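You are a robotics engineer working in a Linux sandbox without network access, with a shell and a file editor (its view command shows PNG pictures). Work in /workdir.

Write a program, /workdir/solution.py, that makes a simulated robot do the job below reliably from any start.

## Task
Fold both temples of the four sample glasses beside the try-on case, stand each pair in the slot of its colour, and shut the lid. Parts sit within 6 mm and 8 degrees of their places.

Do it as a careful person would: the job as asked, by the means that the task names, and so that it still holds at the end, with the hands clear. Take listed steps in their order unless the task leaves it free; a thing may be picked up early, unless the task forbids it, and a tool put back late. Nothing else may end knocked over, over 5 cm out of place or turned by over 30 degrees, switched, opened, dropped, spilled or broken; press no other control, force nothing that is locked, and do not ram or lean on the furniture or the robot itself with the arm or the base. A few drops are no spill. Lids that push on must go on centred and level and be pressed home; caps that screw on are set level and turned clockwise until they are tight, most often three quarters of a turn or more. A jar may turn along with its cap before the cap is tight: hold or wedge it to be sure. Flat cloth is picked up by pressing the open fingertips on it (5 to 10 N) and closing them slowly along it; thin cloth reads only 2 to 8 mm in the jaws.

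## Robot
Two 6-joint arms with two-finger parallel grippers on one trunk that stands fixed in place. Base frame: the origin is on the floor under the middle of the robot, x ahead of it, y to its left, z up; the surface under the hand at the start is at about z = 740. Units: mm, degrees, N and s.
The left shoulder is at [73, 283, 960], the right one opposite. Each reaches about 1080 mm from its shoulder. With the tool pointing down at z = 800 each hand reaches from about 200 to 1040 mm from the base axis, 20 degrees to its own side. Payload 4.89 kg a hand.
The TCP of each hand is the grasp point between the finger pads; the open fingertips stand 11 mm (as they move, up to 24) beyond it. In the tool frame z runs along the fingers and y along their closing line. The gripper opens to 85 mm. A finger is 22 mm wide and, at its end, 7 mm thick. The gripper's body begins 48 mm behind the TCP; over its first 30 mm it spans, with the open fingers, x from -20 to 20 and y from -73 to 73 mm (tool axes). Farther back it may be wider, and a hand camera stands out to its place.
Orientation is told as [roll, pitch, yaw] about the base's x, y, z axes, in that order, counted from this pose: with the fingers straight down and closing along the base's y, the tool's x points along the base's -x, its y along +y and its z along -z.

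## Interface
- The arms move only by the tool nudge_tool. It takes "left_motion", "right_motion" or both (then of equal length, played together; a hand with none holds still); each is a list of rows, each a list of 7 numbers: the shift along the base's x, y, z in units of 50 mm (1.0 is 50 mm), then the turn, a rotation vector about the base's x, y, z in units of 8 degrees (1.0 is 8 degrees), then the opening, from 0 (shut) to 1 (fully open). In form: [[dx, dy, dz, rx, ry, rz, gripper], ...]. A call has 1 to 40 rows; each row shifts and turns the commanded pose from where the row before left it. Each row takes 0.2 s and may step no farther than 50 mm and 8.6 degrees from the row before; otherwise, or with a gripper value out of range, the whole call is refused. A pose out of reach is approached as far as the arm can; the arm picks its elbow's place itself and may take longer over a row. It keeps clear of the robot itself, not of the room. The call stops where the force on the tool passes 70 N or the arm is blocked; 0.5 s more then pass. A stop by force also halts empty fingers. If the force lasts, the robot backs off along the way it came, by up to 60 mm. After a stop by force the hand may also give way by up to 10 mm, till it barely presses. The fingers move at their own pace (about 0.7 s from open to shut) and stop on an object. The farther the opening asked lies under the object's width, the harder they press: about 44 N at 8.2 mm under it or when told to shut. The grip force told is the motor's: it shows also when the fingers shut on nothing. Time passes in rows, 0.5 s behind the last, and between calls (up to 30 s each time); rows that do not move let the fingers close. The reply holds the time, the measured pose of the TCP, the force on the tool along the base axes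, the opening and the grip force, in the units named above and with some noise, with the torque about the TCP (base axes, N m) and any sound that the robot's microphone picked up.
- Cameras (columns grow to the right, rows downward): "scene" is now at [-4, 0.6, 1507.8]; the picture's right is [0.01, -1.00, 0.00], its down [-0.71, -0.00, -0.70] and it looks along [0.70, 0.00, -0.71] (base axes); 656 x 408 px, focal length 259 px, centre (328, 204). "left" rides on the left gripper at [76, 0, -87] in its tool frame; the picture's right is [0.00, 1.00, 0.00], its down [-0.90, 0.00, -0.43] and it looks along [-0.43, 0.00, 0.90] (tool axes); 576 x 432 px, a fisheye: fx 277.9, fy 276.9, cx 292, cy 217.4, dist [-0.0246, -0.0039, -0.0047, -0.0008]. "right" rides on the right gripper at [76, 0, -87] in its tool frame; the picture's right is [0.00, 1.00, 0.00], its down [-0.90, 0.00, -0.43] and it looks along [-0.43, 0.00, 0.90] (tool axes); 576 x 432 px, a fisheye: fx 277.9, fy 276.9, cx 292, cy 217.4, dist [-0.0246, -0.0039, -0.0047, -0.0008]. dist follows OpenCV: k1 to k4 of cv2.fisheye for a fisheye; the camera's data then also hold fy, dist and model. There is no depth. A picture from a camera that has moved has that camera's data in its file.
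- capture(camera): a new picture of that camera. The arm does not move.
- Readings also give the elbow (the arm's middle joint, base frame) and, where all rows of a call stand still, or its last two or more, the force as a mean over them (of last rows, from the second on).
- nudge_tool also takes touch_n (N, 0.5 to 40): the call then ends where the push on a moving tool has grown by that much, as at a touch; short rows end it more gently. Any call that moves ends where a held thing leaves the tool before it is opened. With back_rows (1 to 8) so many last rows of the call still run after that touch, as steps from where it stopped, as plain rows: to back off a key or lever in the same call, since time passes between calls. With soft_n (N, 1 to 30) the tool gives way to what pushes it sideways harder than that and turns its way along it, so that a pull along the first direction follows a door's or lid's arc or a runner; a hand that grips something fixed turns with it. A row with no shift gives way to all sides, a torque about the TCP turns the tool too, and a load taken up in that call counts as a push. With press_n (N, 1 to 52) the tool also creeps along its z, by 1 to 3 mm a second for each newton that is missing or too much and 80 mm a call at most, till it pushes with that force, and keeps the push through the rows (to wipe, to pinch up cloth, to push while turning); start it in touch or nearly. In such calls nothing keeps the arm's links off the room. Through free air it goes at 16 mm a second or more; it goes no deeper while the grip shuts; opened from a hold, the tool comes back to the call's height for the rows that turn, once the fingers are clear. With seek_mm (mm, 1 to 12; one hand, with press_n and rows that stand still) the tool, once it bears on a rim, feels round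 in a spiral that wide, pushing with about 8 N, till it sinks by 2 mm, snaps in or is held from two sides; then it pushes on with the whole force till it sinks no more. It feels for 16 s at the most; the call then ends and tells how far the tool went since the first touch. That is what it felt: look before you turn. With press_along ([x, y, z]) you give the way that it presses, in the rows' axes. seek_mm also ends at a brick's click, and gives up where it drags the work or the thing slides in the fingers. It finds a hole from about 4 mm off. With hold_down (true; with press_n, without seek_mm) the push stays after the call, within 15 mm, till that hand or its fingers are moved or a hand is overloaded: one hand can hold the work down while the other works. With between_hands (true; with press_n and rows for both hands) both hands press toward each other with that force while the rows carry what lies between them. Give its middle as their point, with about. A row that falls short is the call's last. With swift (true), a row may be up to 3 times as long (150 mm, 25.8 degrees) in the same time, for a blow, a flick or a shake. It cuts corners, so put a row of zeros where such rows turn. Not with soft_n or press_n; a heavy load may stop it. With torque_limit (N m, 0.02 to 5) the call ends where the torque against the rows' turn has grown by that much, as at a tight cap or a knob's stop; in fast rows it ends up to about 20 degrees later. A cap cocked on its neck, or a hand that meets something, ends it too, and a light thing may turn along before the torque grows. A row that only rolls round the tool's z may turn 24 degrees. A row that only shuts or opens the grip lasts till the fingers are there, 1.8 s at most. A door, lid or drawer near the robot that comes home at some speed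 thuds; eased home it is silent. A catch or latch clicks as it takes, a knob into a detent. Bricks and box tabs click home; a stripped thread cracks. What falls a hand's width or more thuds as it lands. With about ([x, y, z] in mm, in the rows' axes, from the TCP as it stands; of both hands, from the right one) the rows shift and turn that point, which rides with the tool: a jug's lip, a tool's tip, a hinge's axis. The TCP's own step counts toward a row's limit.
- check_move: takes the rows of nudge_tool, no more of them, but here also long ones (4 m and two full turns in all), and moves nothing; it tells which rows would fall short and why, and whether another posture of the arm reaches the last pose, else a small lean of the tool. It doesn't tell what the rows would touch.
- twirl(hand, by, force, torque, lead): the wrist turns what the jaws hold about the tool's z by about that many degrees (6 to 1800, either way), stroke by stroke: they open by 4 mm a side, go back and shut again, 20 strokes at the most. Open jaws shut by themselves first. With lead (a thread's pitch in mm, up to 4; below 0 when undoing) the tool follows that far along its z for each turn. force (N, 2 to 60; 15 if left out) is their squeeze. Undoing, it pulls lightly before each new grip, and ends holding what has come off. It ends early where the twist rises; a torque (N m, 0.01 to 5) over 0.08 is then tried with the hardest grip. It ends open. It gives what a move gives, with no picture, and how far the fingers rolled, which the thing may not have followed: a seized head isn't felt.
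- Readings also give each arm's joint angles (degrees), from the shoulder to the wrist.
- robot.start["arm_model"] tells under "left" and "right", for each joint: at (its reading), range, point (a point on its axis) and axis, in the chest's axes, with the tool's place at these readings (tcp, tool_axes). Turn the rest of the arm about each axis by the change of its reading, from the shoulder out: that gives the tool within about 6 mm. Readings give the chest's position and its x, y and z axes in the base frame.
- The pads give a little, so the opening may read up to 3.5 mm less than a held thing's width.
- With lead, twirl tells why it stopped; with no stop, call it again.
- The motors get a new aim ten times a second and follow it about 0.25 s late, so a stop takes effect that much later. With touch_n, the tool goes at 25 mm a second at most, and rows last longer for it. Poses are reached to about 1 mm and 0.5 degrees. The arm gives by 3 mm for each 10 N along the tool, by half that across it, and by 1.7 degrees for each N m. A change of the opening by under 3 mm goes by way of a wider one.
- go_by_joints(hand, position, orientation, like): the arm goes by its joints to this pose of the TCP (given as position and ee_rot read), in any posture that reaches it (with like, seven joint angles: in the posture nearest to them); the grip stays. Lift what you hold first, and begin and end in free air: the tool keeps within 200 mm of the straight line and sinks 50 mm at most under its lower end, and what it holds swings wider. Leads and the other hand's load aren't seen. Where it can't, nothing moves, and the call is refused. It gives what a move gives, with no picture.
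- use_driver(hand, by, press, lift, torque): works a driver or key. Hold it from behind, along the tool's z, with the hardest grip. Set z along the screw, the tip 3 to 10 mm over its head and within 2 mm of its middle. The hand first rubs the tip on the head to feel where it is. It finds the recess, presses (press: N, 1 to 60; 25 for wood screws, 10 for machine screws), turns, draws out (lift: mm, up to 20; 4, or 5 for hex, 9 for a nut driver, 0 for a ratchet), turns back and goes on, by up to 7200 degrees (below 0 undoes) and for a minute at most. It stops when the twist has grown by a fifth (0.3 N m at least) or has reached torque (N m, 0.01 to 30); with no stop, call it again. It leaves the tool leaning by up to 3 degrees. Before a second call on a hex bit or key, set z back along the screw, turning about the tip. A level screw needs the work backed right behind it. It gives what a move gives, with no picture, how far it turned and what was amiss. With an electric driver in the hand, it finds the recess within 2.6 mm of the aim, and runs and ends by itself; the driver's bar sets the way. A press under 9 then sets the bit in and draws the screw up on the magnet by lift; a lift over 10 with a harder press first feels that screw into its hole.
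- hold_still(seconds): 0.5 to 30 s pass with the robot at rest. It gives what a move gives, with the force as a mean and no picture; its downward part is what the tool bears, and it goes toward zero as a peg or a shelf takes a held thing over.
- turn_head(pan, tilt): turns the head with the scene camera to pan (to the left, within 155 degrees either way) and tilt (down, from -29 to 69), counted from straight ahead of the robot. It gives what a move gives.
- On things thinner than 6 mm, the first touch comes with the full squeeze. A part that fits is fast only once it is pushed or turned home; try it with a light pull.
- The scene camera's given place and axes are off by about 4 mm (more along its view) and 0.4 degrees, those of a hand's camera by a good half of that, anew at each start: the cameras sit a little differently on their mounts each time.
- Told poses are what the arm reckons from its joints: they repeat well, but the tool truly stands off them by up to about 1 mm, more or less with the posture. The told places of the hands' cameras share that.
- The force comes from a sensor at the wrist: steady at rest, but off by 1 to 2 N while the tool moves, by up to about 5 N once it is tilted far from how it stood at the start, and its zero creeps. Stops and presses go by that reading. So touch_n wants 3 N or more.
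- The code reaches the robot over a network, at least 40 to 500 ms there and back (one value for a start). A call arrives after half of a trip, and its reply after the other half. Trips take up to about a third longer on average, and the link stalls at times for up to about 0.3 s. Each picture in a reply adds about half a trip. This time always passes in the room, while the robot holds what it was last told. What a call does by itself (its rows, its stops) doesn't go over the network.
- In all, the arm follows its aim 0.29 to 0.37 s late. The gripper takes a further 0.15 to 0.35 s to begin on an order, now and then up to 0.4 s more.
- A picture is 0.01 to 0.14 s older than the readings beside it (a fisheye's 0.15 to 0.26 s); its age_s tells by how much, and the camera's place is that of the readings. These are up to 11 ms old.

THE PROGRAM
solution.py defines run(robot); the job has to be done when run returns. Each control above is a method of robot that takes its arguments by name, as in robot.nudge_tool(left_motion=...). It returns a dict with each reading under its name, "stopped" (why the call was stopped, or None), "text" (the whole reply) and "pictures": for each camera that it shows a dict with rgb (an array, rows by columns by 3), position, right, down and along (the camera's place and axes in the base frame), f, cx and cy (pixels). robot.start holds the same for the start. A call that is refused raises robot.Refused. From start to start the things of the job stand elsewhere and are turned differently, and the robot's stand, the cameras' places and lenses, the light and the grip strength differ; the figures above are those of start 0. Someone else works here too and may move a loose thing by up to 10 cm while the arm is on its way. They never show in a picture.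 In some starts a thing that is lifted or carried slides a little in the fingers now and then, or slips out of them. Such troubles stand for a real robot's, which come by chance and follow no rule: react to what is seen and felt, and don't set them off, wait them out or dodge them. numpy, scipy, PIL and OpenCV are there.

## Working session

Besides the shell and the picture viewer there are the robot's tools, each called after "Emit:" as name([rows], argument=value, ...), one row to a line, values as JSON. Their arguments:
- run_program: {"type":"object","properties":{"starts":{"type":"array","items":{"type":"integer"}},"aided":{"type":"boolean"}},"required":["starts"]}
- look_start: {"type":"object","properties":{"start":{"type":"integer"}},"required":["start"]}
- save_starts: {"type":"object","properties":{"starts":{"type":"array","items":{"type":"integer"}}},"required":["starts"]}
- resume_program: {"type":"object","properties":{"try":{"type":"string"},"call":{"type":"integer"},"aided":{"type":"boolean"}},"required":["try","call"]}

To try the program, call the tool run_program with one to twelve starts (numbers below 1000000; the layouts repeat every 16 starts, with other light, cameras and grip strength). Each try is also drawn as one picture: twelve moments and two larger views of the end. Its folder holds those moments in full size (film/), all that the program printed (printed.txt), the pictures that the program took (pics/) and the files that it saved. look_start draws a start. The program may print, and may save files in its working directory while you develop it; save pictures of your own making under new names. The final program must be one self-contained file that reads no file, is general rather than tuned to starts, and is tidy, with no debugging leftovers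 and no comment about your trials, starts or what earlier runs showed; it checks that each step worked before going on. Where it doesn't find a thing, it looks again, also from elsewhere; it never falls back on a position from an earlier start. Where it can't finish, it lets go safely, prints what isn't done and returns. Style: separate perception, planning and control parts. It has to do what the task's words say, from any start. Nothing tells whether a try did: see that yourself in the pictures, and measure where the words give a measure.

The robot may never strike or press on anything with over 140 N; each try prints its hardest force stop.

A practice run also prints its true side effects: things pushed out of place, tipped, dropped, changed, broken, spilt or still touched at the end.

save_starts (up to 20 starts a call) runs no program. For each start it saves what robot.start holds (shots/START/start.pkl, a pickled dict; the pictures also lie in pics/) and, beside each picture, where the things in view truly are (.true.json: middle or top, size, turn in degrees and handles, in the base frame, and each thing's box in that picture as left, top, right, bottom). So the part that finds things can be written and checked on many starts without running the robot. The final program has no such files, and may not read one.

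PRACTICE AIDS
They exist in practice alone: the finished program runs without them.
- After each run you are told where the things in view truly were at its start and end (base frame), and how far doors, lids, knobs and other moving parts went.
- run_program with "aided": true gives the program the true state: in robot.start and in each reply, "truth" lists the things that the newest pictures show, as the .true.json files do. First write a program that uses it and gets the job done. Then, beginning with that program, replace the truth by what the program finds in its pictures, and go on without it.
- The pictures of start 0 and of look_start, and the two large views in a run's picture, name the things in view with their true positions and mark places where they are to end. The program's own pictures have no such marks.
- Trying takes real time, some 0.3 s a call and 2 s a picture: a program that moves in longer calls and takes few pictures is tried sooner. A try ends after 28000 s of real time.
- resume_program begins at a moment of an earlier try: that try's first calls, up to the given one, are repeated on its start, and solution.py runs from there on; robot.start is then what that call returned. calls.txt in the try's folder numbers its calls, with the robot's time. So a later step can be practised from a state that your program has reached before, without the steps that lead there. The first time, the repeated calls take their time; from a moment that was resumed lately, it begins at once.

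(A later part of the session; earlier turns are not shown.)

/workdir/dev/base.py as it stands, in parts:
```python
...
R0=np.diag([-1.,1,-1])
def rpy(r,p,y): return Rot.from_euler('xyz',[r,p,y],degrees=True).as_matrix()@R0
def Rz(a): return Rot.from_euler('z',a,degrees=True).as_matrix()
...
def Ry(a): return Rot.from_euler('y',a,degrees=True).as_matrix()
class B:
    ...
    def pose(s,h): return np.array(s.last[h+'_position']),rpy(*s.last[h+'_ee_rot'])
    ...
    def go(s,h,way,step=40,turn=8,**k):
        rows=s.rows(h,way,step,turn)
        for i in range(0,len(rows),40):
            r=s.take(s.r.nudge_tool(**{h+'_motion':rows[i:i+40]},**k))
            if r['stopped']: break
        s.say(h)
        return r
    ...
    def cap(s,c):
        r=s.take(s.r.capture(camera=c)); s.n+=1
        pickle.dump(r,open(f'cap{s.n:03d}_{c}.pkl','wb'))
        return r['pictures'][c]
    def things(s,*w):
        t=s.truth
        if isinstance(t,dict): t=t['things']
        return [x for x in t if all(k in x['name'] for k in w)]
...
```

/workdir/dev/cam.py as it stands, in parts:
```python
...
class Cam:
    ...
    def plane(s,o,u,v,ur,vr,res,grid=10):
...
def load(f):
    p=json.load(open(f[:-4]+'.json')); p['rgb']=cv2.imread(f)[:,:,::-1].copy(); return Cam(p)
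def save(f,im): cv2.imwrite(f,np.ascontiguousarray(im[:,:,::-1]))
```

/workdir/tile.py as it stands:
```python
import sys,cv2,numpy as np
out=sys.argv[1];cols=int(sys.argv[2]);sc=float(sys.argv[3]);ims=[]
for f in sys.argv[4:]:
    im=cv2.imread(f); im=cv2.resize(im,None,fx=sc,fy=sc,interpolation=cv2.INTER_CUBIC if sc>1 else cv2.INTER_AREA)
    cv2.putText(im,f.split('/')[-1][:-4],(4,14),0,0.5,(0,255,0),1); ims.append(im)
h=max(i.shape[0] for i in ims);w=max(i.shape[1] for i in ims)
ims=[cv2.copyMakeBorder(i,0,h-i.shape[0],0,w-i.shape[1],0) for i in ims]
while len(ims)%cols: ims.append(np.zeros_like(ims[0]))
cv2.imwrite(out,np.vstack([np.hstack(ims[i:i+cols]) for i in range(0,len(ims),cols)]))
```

```bash
cd /workdir; grep -v "sample glasses \[8\|sample glasses \[606\|, tilt: " runs/006_start1/printed.txt | cut -c1-200 | head -50; ls runs/006_start1/pics/*.png | xargs -n1 basename | tr '\n' ' '; d=runs/006_start1/pics; python3 tile.py pics/a.png 4 0.85 $(ls $d/*.png | tail -n +4 | head -16)
```

```text
right 50.7 [643.3, 278.7, 774.3] [-0.2, -29.9, 95.5] F [-0.1, 0.2, 0.0] T [-0.03, -0.02, -0.02] o 0.0 17.8 J [35.0, 63.6, 0.0, 55.9, 135.4, 64.4, -56.8] None []
right 51.8 [634.6, 276.1, 774.0] [0.4, -29.9, 94.6] F [1.2, 0.1, -0.1] T [0.0, 0.14, 0.06] o 0.0 18.3 J [35.1, 62.6, 0.0, 58.1, 136.6, 64.3, -56.0] None []
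    yellow left temple [616.0, 276.0, 765.0] 81.2 None None None
    yellow right temple [606.0, 274.0, 765.0] 88.4 None None None
{'name': 'sample glasses', 'centre': [597.0, 279.0, 778.0], 'size': [142.0, 16.0, 37.0], 'yaw': -108.0, 'tilt': 4, 'foot_top_z': [758.0, 797.0]}
right 53.3 [632.3, 274.8, 775.0] [-0.2, -29.9, 94.9] F [0.3, 0.1, -1.0] T [0.05, 0.04, 0.0] o 0.0 17.8 J [35.2, 62.0, 0.0, 59.1, 137.5, 64.6, -56.0] None []
    yellow left temple [613.0, 277.0, 765.0] 83.4 None None None
    yellow right temple [606.0, 274.0, 766.0] 88.7 None None None
{'name': 'sample glasses', 'centre': [597.0, 279.0, 778.0], 'size': [142.0, 16.0, 37.0], 'yaw': -108.0, 'tilt': 4, 'foot_top_z': [758.0, 797.0]}
right 54.8 [630.1, 274.9, 774.0] [-0.3, -29.9, 95.4] F [1.9, 0.5, -0.5] T [-0.05, -0.03, -0.04] o 0.0 17.7 J [35.3, 61.9, 0.0, 59.4, 137.5, 64.5, -56.4] None []
    yellow left temple [611.0, 277.0, 765.0] 85.2 None None None
    yellow right temple [605.0, 274.0, 766.0] 89.0 None None None
{'name': 'sample glasses', 'centre': [596.0, 279.0, 778.0], 'size': [142.0, 16.0, 37.0], 'yaw': -108.0, 'tilt': 4, 'foot_top_z': [759.0, 797.0]}
right 56.2 [628.2, 274.4, 773.6] [0.1, -30.3, 95.1] F [7.1, 0.8, -1.3] T [0.0, 0.06, -0.03] o 0.0 17.6 J [35.2, 61.8, 0.0, 60.1, 138.1, 64.0, -56.1] None []
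    yellow left temple [609.0, 277.0, 765.0] 85.2 None None None
    yellow right temple [603.0, 274.0, 765.0] 89.0 None None None
{'name': 'sample glasses', 'centre': [595.0, 279.0, 778.0], 'size': [142.0, 16.0, 37.0], 'yaw': -108.0, 'tilt': 4, 'foot_top_z': [758.0, 797.0]}
right 58.7 [665.3, 268.1, 810.3] [0.0, -30.0, 94.9] F [-0.1, -0.2, -0.4] T [0.03, 0.0, -0.03] o 85.3 0.1 J [33.5, 62.0, 0.0, 53.1, 130.5, 64.0, -57.8] None []
    yellow left temple [611.0, 277.0, 765.0] 85.2 None None None
    yellow right temple [605.0, 274.0, 765.0] 89.0 None None None
{'name': 'sample glasses', 'centre': [597.0, 279.0, 778.0], 'size': [142.0, 16.0, 37.0], 'yaw': -108.0, 'tilt': 4, 'foot_top_z': [758.0, 797.0]}
right 61.4 [560.0, 60.5, 899.3] [0.0, -29.9, 60.1] F [0.6, 1.2, -0.5] T [-0.15, 0.07, 0.0] o 85.3 0.1 J [27.1, 26.9, 0.0, 107.4, 160.0, 74.3, -29.3] None []
left 65.3 [561.0, 299.5, 899.3] [-0.3, -0.2, -0.1] F [0.1, 0.0, -0.2] T [0.0, 0.03, 0.0] o 8.2 22.2 J [-1.7, 11.3, 0.0, 115.7, 127.1, 89.7, -1.8] None []
right 67.5 [529.8, 130.5, 900.2] [-0.1, -65.0, 90.0] F [0.1, -0.4, -0.9] T [0.14, 0.04, -0.01] o 85.3 0.1 J [21.7, 41.5, 0.0, 108.0, 188.1, 32.7, -46.6] None []
left 71.2 [559.6, 299.7, 900.4] [0.0, 0.0, -89.7] F [0.3, 0.1, 0.0] T [-0.01, 0.04, 0.0] o 8.2 22.1 J [-1.6, 11.1, 0.0, 115.6, 126.8, 90.0, -91.2] None []
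right 75.3 [539.8, -199.6, 999.6] [0.2, 0.1, 0.2] F [0.3, 0.7, 0.2] T [-0.1, 0.05, -0.02] o 0.0 17.6 J [9.9, 6.0, 0.0, 105.0, 111.0, 89.8, 9.6] None []
left 78.8 [636.3, 60.2, 847.5] [0.0, -22.0, 11.9] F [-1.1, 0.2, 0.2] T [-0.06, -0.15, -0.02] o 8.2 21.0 J [25.3, 32.7, 0.0, 102.2, 152.6, 103.1, 35.2] None []
    sample glasses [676.0, 72.0, 821.0] None 16.0 4 [142.0, 16.0, 37.0]
left 82.6 [636.3, 61.9, 789.9] [0.0, -21.9, 11.9] F [-0.9, 0.2, 0.0] T [-0.07, -0.15, -0.01] o 8.2 21.9 J [25.1, 38.5, 0.0, 103.4, 159.7, 103.0, 35.0] stopped in row 7 (left hand): the force on the to
    sample glasses [676.0, 75.0, 765.0] None 16.0 3 [142.0, 16.0, 37.0]
left 84.7 [636.4, 61.8, 790.6] [0.0, -22.0, 12.4] F [-1.5, 1.5, 1.1] T [-0.01, -0.22, 0.0] o 17.7 0.0 J [25.2, 38.5, 0.0, 103.3, 159.5, 103.2, 35.5] None []
    sample glasses [676.0, 74.0, 763.0] None 16.0 0 [142.0, 16.0, 37.0]
left 86.6 [635.9, 61.6, 849.7] [0.0, -22.0, 11.9] F [-1.2, -0.1, 0.4] T [-0.02, -0.2, 0.0] o 18.0 0.1 J [25.2, 32.3, 0.0, 102.3, 152.5, 103.0, 35.0] None []
    sample glasses [676.0, 74.0, 763.0] None 16.0 0 [142.0, 16.0, 37.0]
    yellow left temple [670.0, 88.0, 752.0] 85.2 None None None
    yellow right temple [675.0, 85.0, 752.0] 89.0 None None None
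left 88.8 [636.6, 62.4, 939.5] [0.2, 10.0, 17.0] F [0.8, 0.3, 0.3] T [-0.02, 0.14, -0.01] o 84.7 0.1 J [18.4, 32.0, 0.0, 77.0, 100.8, 84.4, 34.9] None []
left 91.1 [639.8, 199.7, 1040.2] [-0.3, 0.2, 16.9] F [0.3, -0.1, -0.1] T [0.04, 0.04, 0.0] o 0.0 14.2 J [8.2, 16.8, 0.0, 85.6, 102.4, 89.7, 25.1] None []
right 95.0 [679.1, -250.9, 901.0] [-0.3, -60.1, 100.1] F [-0.9, 0.2, -1.1] T [0.1, -0.02, -0.14] o 85.3 0.0 J [-15.1, 34.8, 0.0, 90.8, 89.4, 38.1, -133.1] None []
left 97.8 [869.4, 115.5, 982.5] [-0.1, 0.2, 16.8] F [0.5, 0.2, 0.3] T [-0.04, 0.07, 0.0] o 0.0 14.1 J [11.6, 59.4, 0.0, 23.4, 82.7, 89.8, 28.5] None []
left 101.5 [869.3, 115.4, 914.0] [0.1, -0.2, 16.9] F [0.1, 0.0, 0.8] T [0.01, 0.02, 0.01] o 0.0 13.6 J [11.8, 58.6, 0.0, 35.1, 93.8, 90.2, 28.6] None []
    try-on case lid [816.0, 99.0, 842.0] 112.0 None None None
left 104.7 [825.9, 102.4, 935.4] [0.1, -0.2, 16.9] F [0.9, 0.2, 0.2] T [-0.01, 0.08, -0.01] o 0.0 13.5 J [13.3, 50.8, 0.0, 46.7, 97.7, 90.2, 30.1] None []
    try-on case [680.0, 57.0, 753.0] None -73.0 0 [196.0, 176.0, 26.0]
    try-on case lid [798.0, 93.0, 852.0] 98.3 None None None
left 107.7 [787.7, 89.5, 947.8] [-0.2, 0.1, 17.2] F [0.7, 0.3, 0.2] T [-0.02, 0.07, 0.0] o 0.0 14.6 J [14.7, 45.3, 0.0, 54.9, 100.2, 89.8, 32.0] None []
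    try-on case [680.0, 57.0, 753.0] None -73.0 0 [196.0, 176.0, 26.0]
    try-on case lid [777.0, 87.0, 858.0] 84.5 None None None
left 110.6 [746.6, 78.4, 948.2] [-0.2, 0.1, 17.2] F [0.2, 0.1, 0.5] T [0.03, 0.02, 0.0] o 0.0 14.0 J [16.3, 40.2, 0.0, 63.7, 103.9, 89.8, 33.6] None []
    try-on case [680.0, 57.0, 753.0] None -73.0 0 [196.0, 176.0, 26.0]
054_right.png 056_right.png 058_right.png 061_right.png 063_right.png 069_right.png 071_right.png 075_left.png 078_left.png 080_left.png 082_left.png 085_left.png 089_right.png 093_right.png 095_right.png 098_right.png 100_right.png 103_right.png 105_right.png 108_right.png 110_right.png 112_right.png 114_left.png 116_scene.png 
```

View /workdir/pics/a.png

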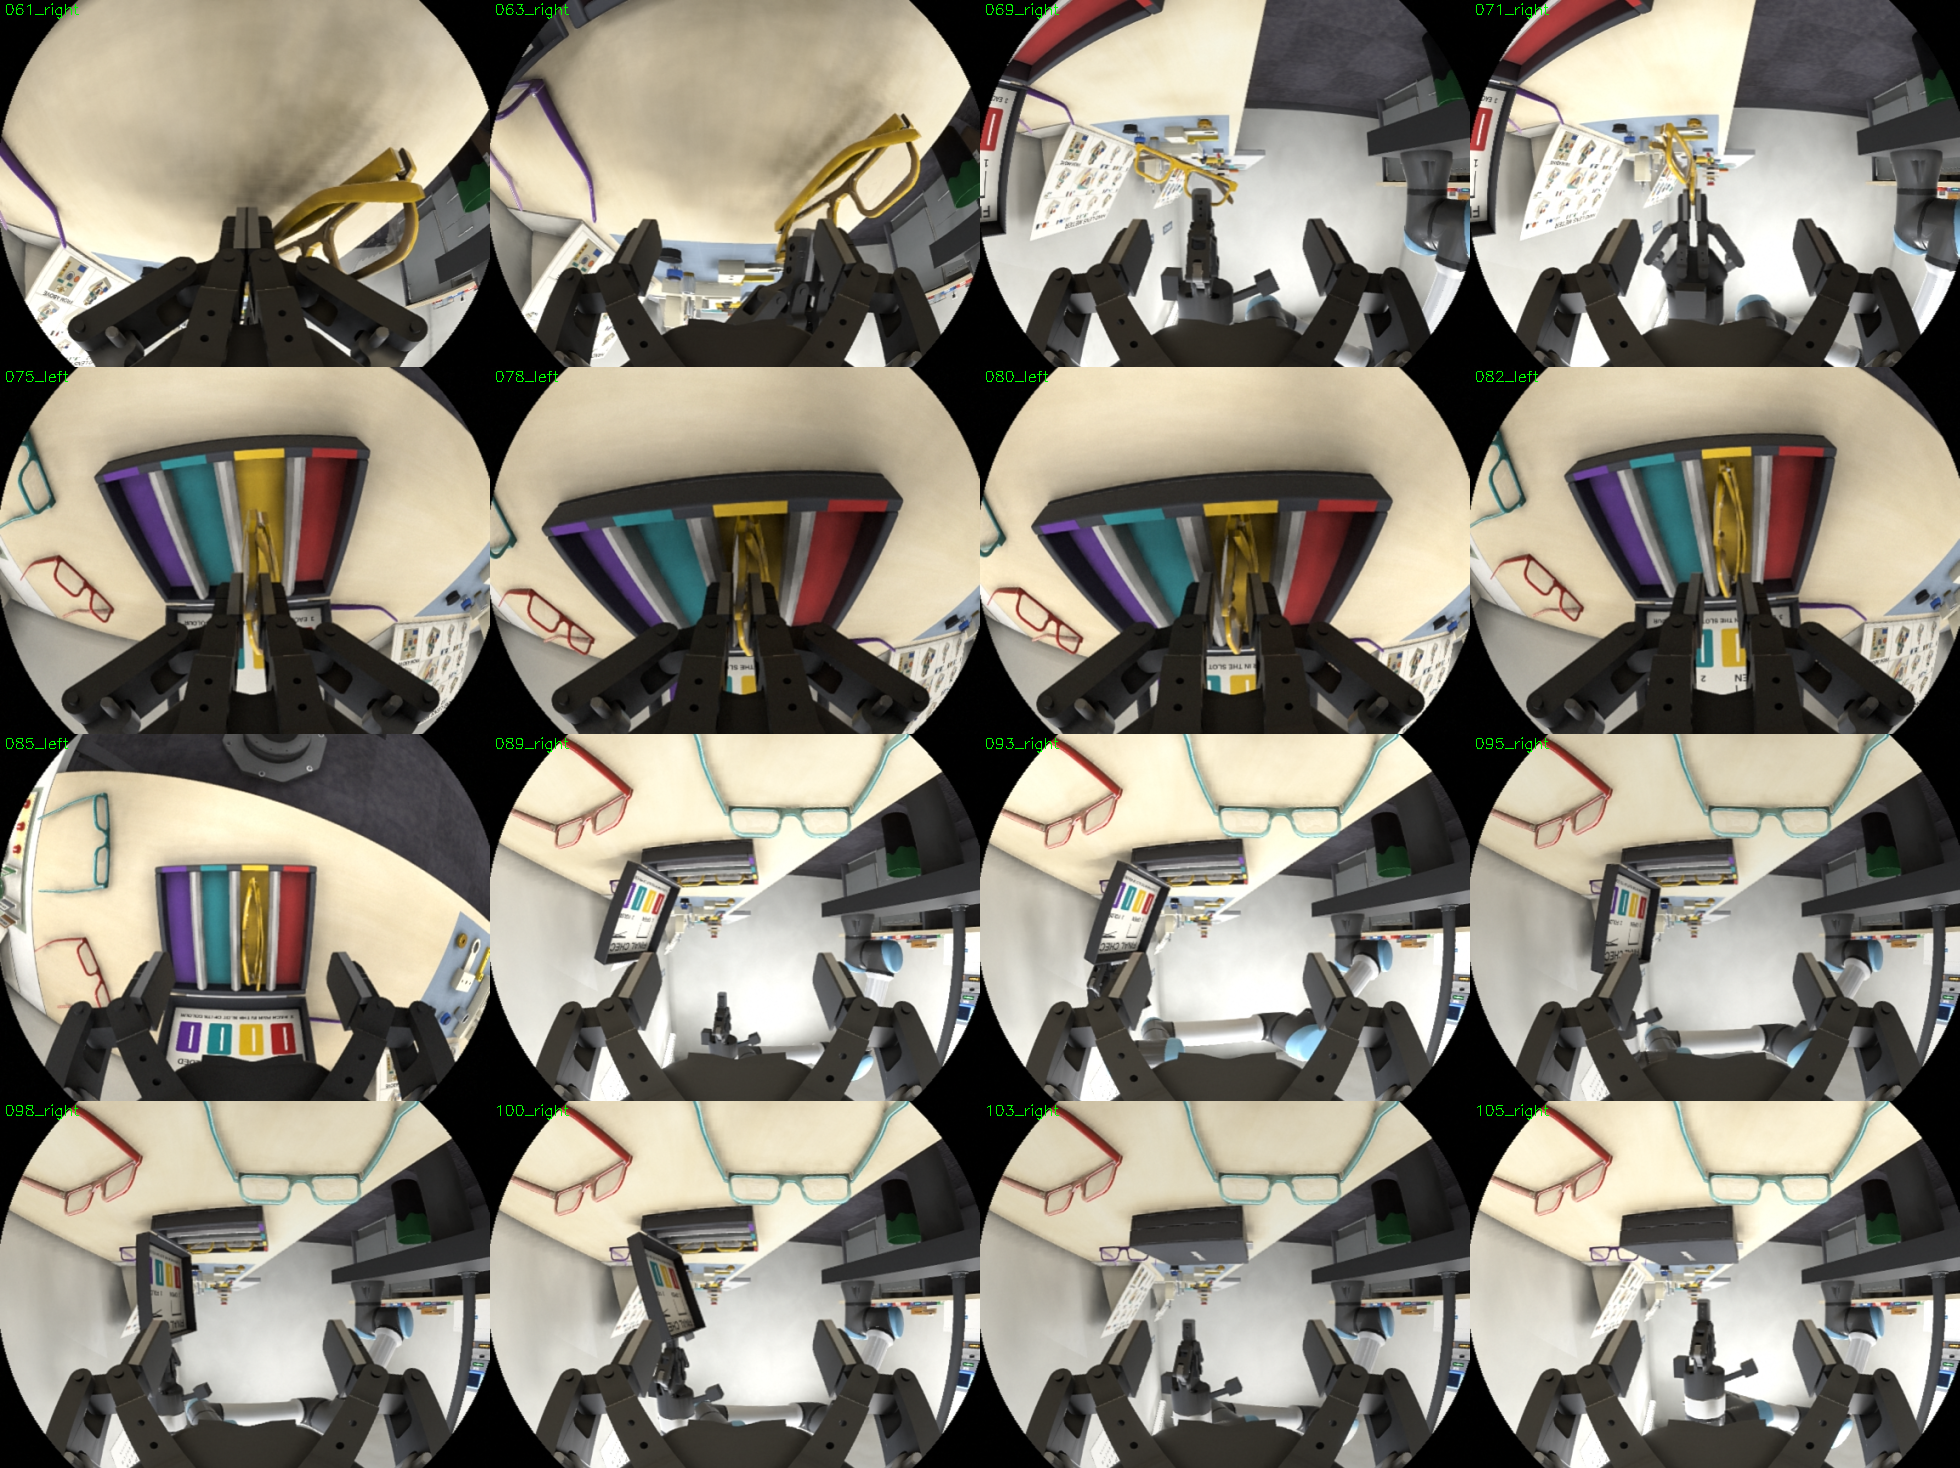

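```bash
cd /workdir; cat > t3.py <<'E'
import sys; sys.path.insert(0,'dev')
from cam import *; from base import *
d='runs/006_start1/pics/'
def br(im): return (255*(im/255.)**0.55).astype(np.uint8)
R=rpy(-.3,-.2,-.1);o=np.array([561,299.5,899.3])
a=load(d+'069_right.png').plane(o,R[:,0],-R[:,2],(-80,110),(-60,140),0.4)
R=rpy(0,0,-89.7);o=np.array([559.6,299.7,900.4])
b=load(d+'071_right.png').plane(o,R[:,1],-R[:,2],(-80,80),(-60,140),0.4)
R=rpy(-.2,.1,16.8);o=np.array([651.6,48.8,894.6])
c=load(d+'105_right.png').plane(o,R[:,0],-R[:,2],(-80,110),(-60,140),0.4)
top=br(np.hstack([a,b,c]))
K=Rz(17);C=np.array([680,57.5,740.])
a=load(d+'089_right.png').plane(C-98*K[:,1],K[:,0],K[:,2],(-100,220),(-10,210),0.45)
b=load(d+'103_right.png').plane(C-98*K[:,1],K[:,0],K[:,2],(-110,120),(-10,210),0.45)
bot=br(np.hstack([a,b]))
w=max(top.shape[1],bot.shape[1])
save('pics/a.png',np.vstack([np.pad(i,((0,0),(0,w-i.shape[1]),(0,0))) for i in (top,bot)]))
E
python3 t3.py; python3 - <<'E'
import json
for s in (0,1,2,9):
  T={}
  for c in ['scene','left','right']:
    for t in json.load(open(f'/workdir/shots/{s}/pics/000_{c}.true.json'))['things']:
        if 'size' in t and 'glasses' not in t['name']: T[(t['name'],tuple(t['centre']))]=t
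  print(s,[(t['name'],t['centre'],t['size'],t['yaw']) for t in T.values()])
E
```

```text
0 [('try-on case', [791.0, 64.0, 753.0], [196.0, 176.0, 26.0], -79.0), ('thumb nut', [627.0, 485.0, 747.0], [30.0, 29.0, 15.0], -90.0), ('telescope bridge', [664.0, 565.0, 753.0], [72.0, 119.0, 26.0], -90.0), ('eye shade', [797.0, 500.0, 747.0], [36.0, 34.0, 15.0], -90.0), ('edging block', [613.0, -400.0, 756.0], [25.0, 19.0, 14.0], -90.0), ('edging block', [658.0, -400.0, 756.0], [25.0, 19.0, 14.0], -90.0)]
1 [('try-on case', [680.0, 58.0, 753.0], [196.0, 176.0, 26.0], -73.0), ('eye shade', [747.0, 500.0, 747.0], [36.0, 34.0, 15.0], -90.0), ('thumb nut', [577.0, 485.0, 747.0], [30.0, 29.0, 15.0], -90.0), ('eyepiece', [752.0, 575.0, 756.0], [30.0, 30.0, 32.0], -90.0), ('telescope bridge', [614.0, 565.0, 753.0], [72.0, 119.0, 26.0], -90.0)]
2 [('try-on case', [763.0, -143.0, 753.0], [196.0, 176.0, 26.0], -109.0), ('edging block', [613.0, -550.0, 756.0], [25.0, 19.0, 14.0], -90.0), ('edging block', [658.0, -550.0, 756.0], [25.0, 19.0, 14.0], -90.0), ('edging block', [703.0, -550.0, 756.0], [25.0, 19.0, 14.0], -90.0), ('job ticket', [745.0, -562.0, 773.0], [60.0, 1.0, 50.0], -90.0), ('tinted blank', [628.0, -627.0, 764.0], [55.0, 55.0, 8.0], -55.0), ('tinted blank', [713.0, -627.0, 764.0], [55.0, 55.0, 8.0], -115.0), ('blank board', [723.0, -593.0, 750.0], [132.0, 270.0, 21.0], -90.0), ('job ticket', [815.0, -562.0, 773.0], [60.0, 1.0, 50.0], -90.0)]
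9 [('try-on case', [788.0, -79.0, 753.0], [196.0, 176.0, 26.0], -97.0), ('thumb nut', [627.0, 335.0, 747.0], [30.0, 29.0, 15.0], -90.0), ('telescope bridge', [664.0, 415.0, 753.0], [72.0, 119.0, 26.0], -90.0), ('eye shade', [797.0, 350.0, 747.0], [36.0, 34.0, 15.0], -90.0), ('marker arm', [649.0, 505.0, 750.0], [20.0, 86.0, 20.0], -90.0), ('eyepiece', [802.0, 425.0, 756.0], [30.0, 30.0, 32.0], -90.0), ('edging block', [613.0, -550.0, 756.0], [25.0, 19.0, 14.0], -90.0)]
```

View /workdir/pics/a.png

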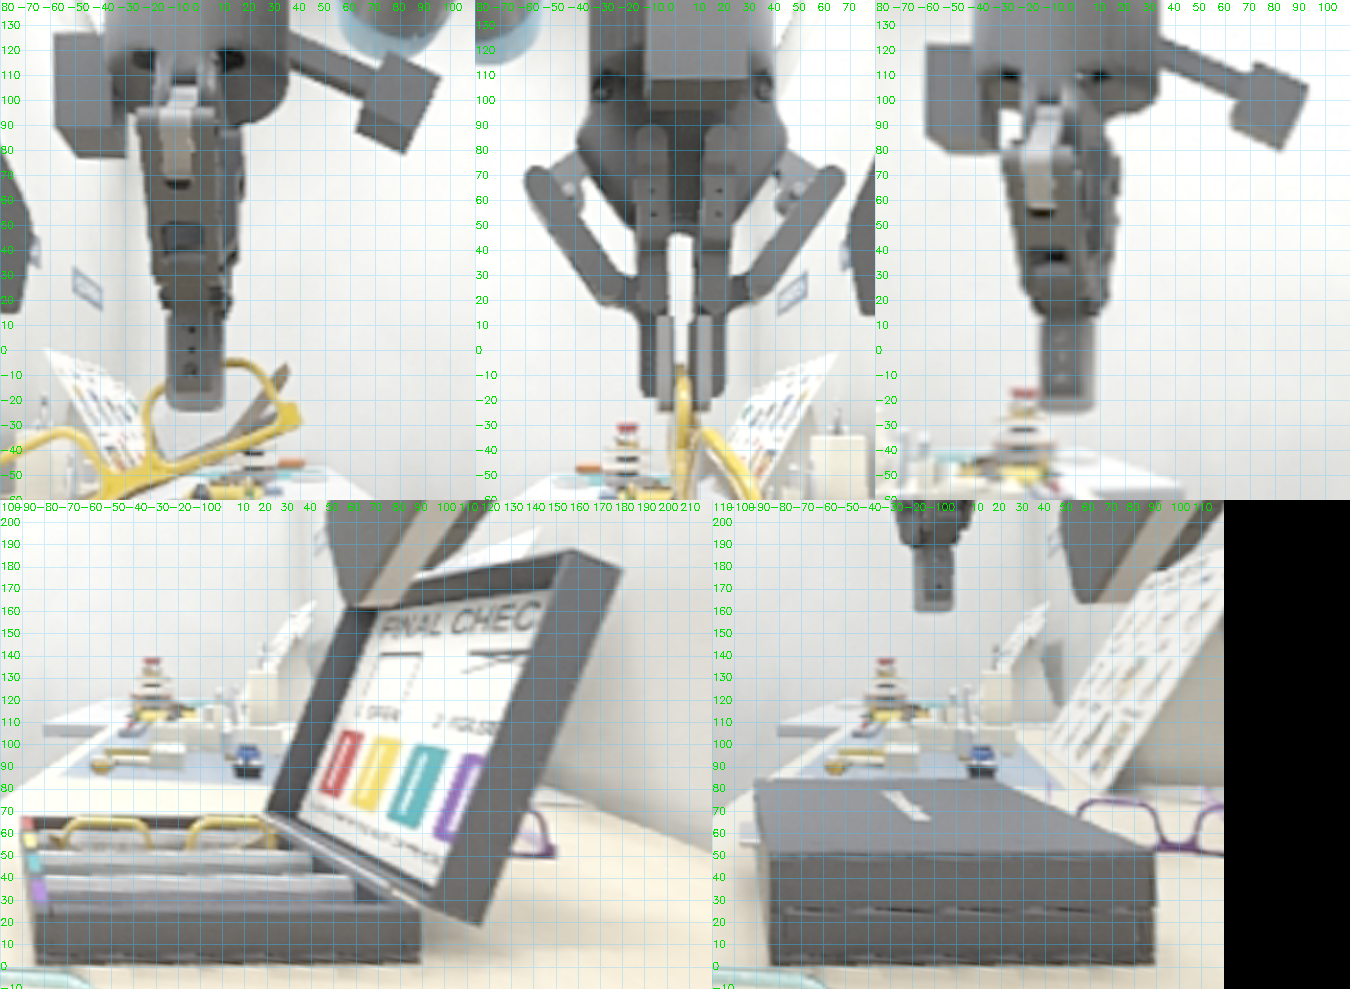

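```bash
cd /workdir && cat dev/base.py > solution.py; cat >> solution.py <<'E'
def hand(tip,heading,tilt,ext=24):
    R=Rz(heading)@Ry(-tilt)@R0
    return np.array(tip)-R[:,2]*ext,R
def run(robot):
    b=B(robot); b.say=lambda h:None
    pickle.dump(robot.start,open('cap000_start.pkl','wb'))
    c=[t for t in b.things('case') if 'size' in t][0]; C=np.array(c['centre']); cy=c['yaw']+90
    for h,s in (('left',1),('right',-1)):
        b.go(h,[([min(C[0]-40,720),C[1]+s*220,1010],rpy(0,0,0),85)]); b.cap(h)
        b.go(h,[([850,C[1]+s*220,1010],rpy(0,0,-s*20),85)]); b.cap(h)
        gs=sorted([t for t in b.things('glasses') if s*(t['centre'][1]-C[1])>0],key=lambda t:t['centre'][0])
        g=gs[0]; o=np.array([*g['centre'][:2],740]); yaw=g['yaw']
        p,R=hand(o+Rz(yaw)@np.array([-32*s,-2,21]),yaw+(-6 if s>0 else 186),22)
        b.go(h,[([p[0],p[1],1000],R,30),(p+[0,0,70],R,30)]); b.cap(h)
        p,R=hand([*C[:2],850]+Rz(cy)@np.array([-32,24*s,0]),cy,22)
        b.go(h,[(b.pose(h)[0]+[0,0,60],b.pose(h)[1],10),(p,R,10)]); b.cap(h)
        b.go(h,[([520,C[1]+s*280,1010],rpy(0,0,0),85)])
E
```

```text
(no output)
```

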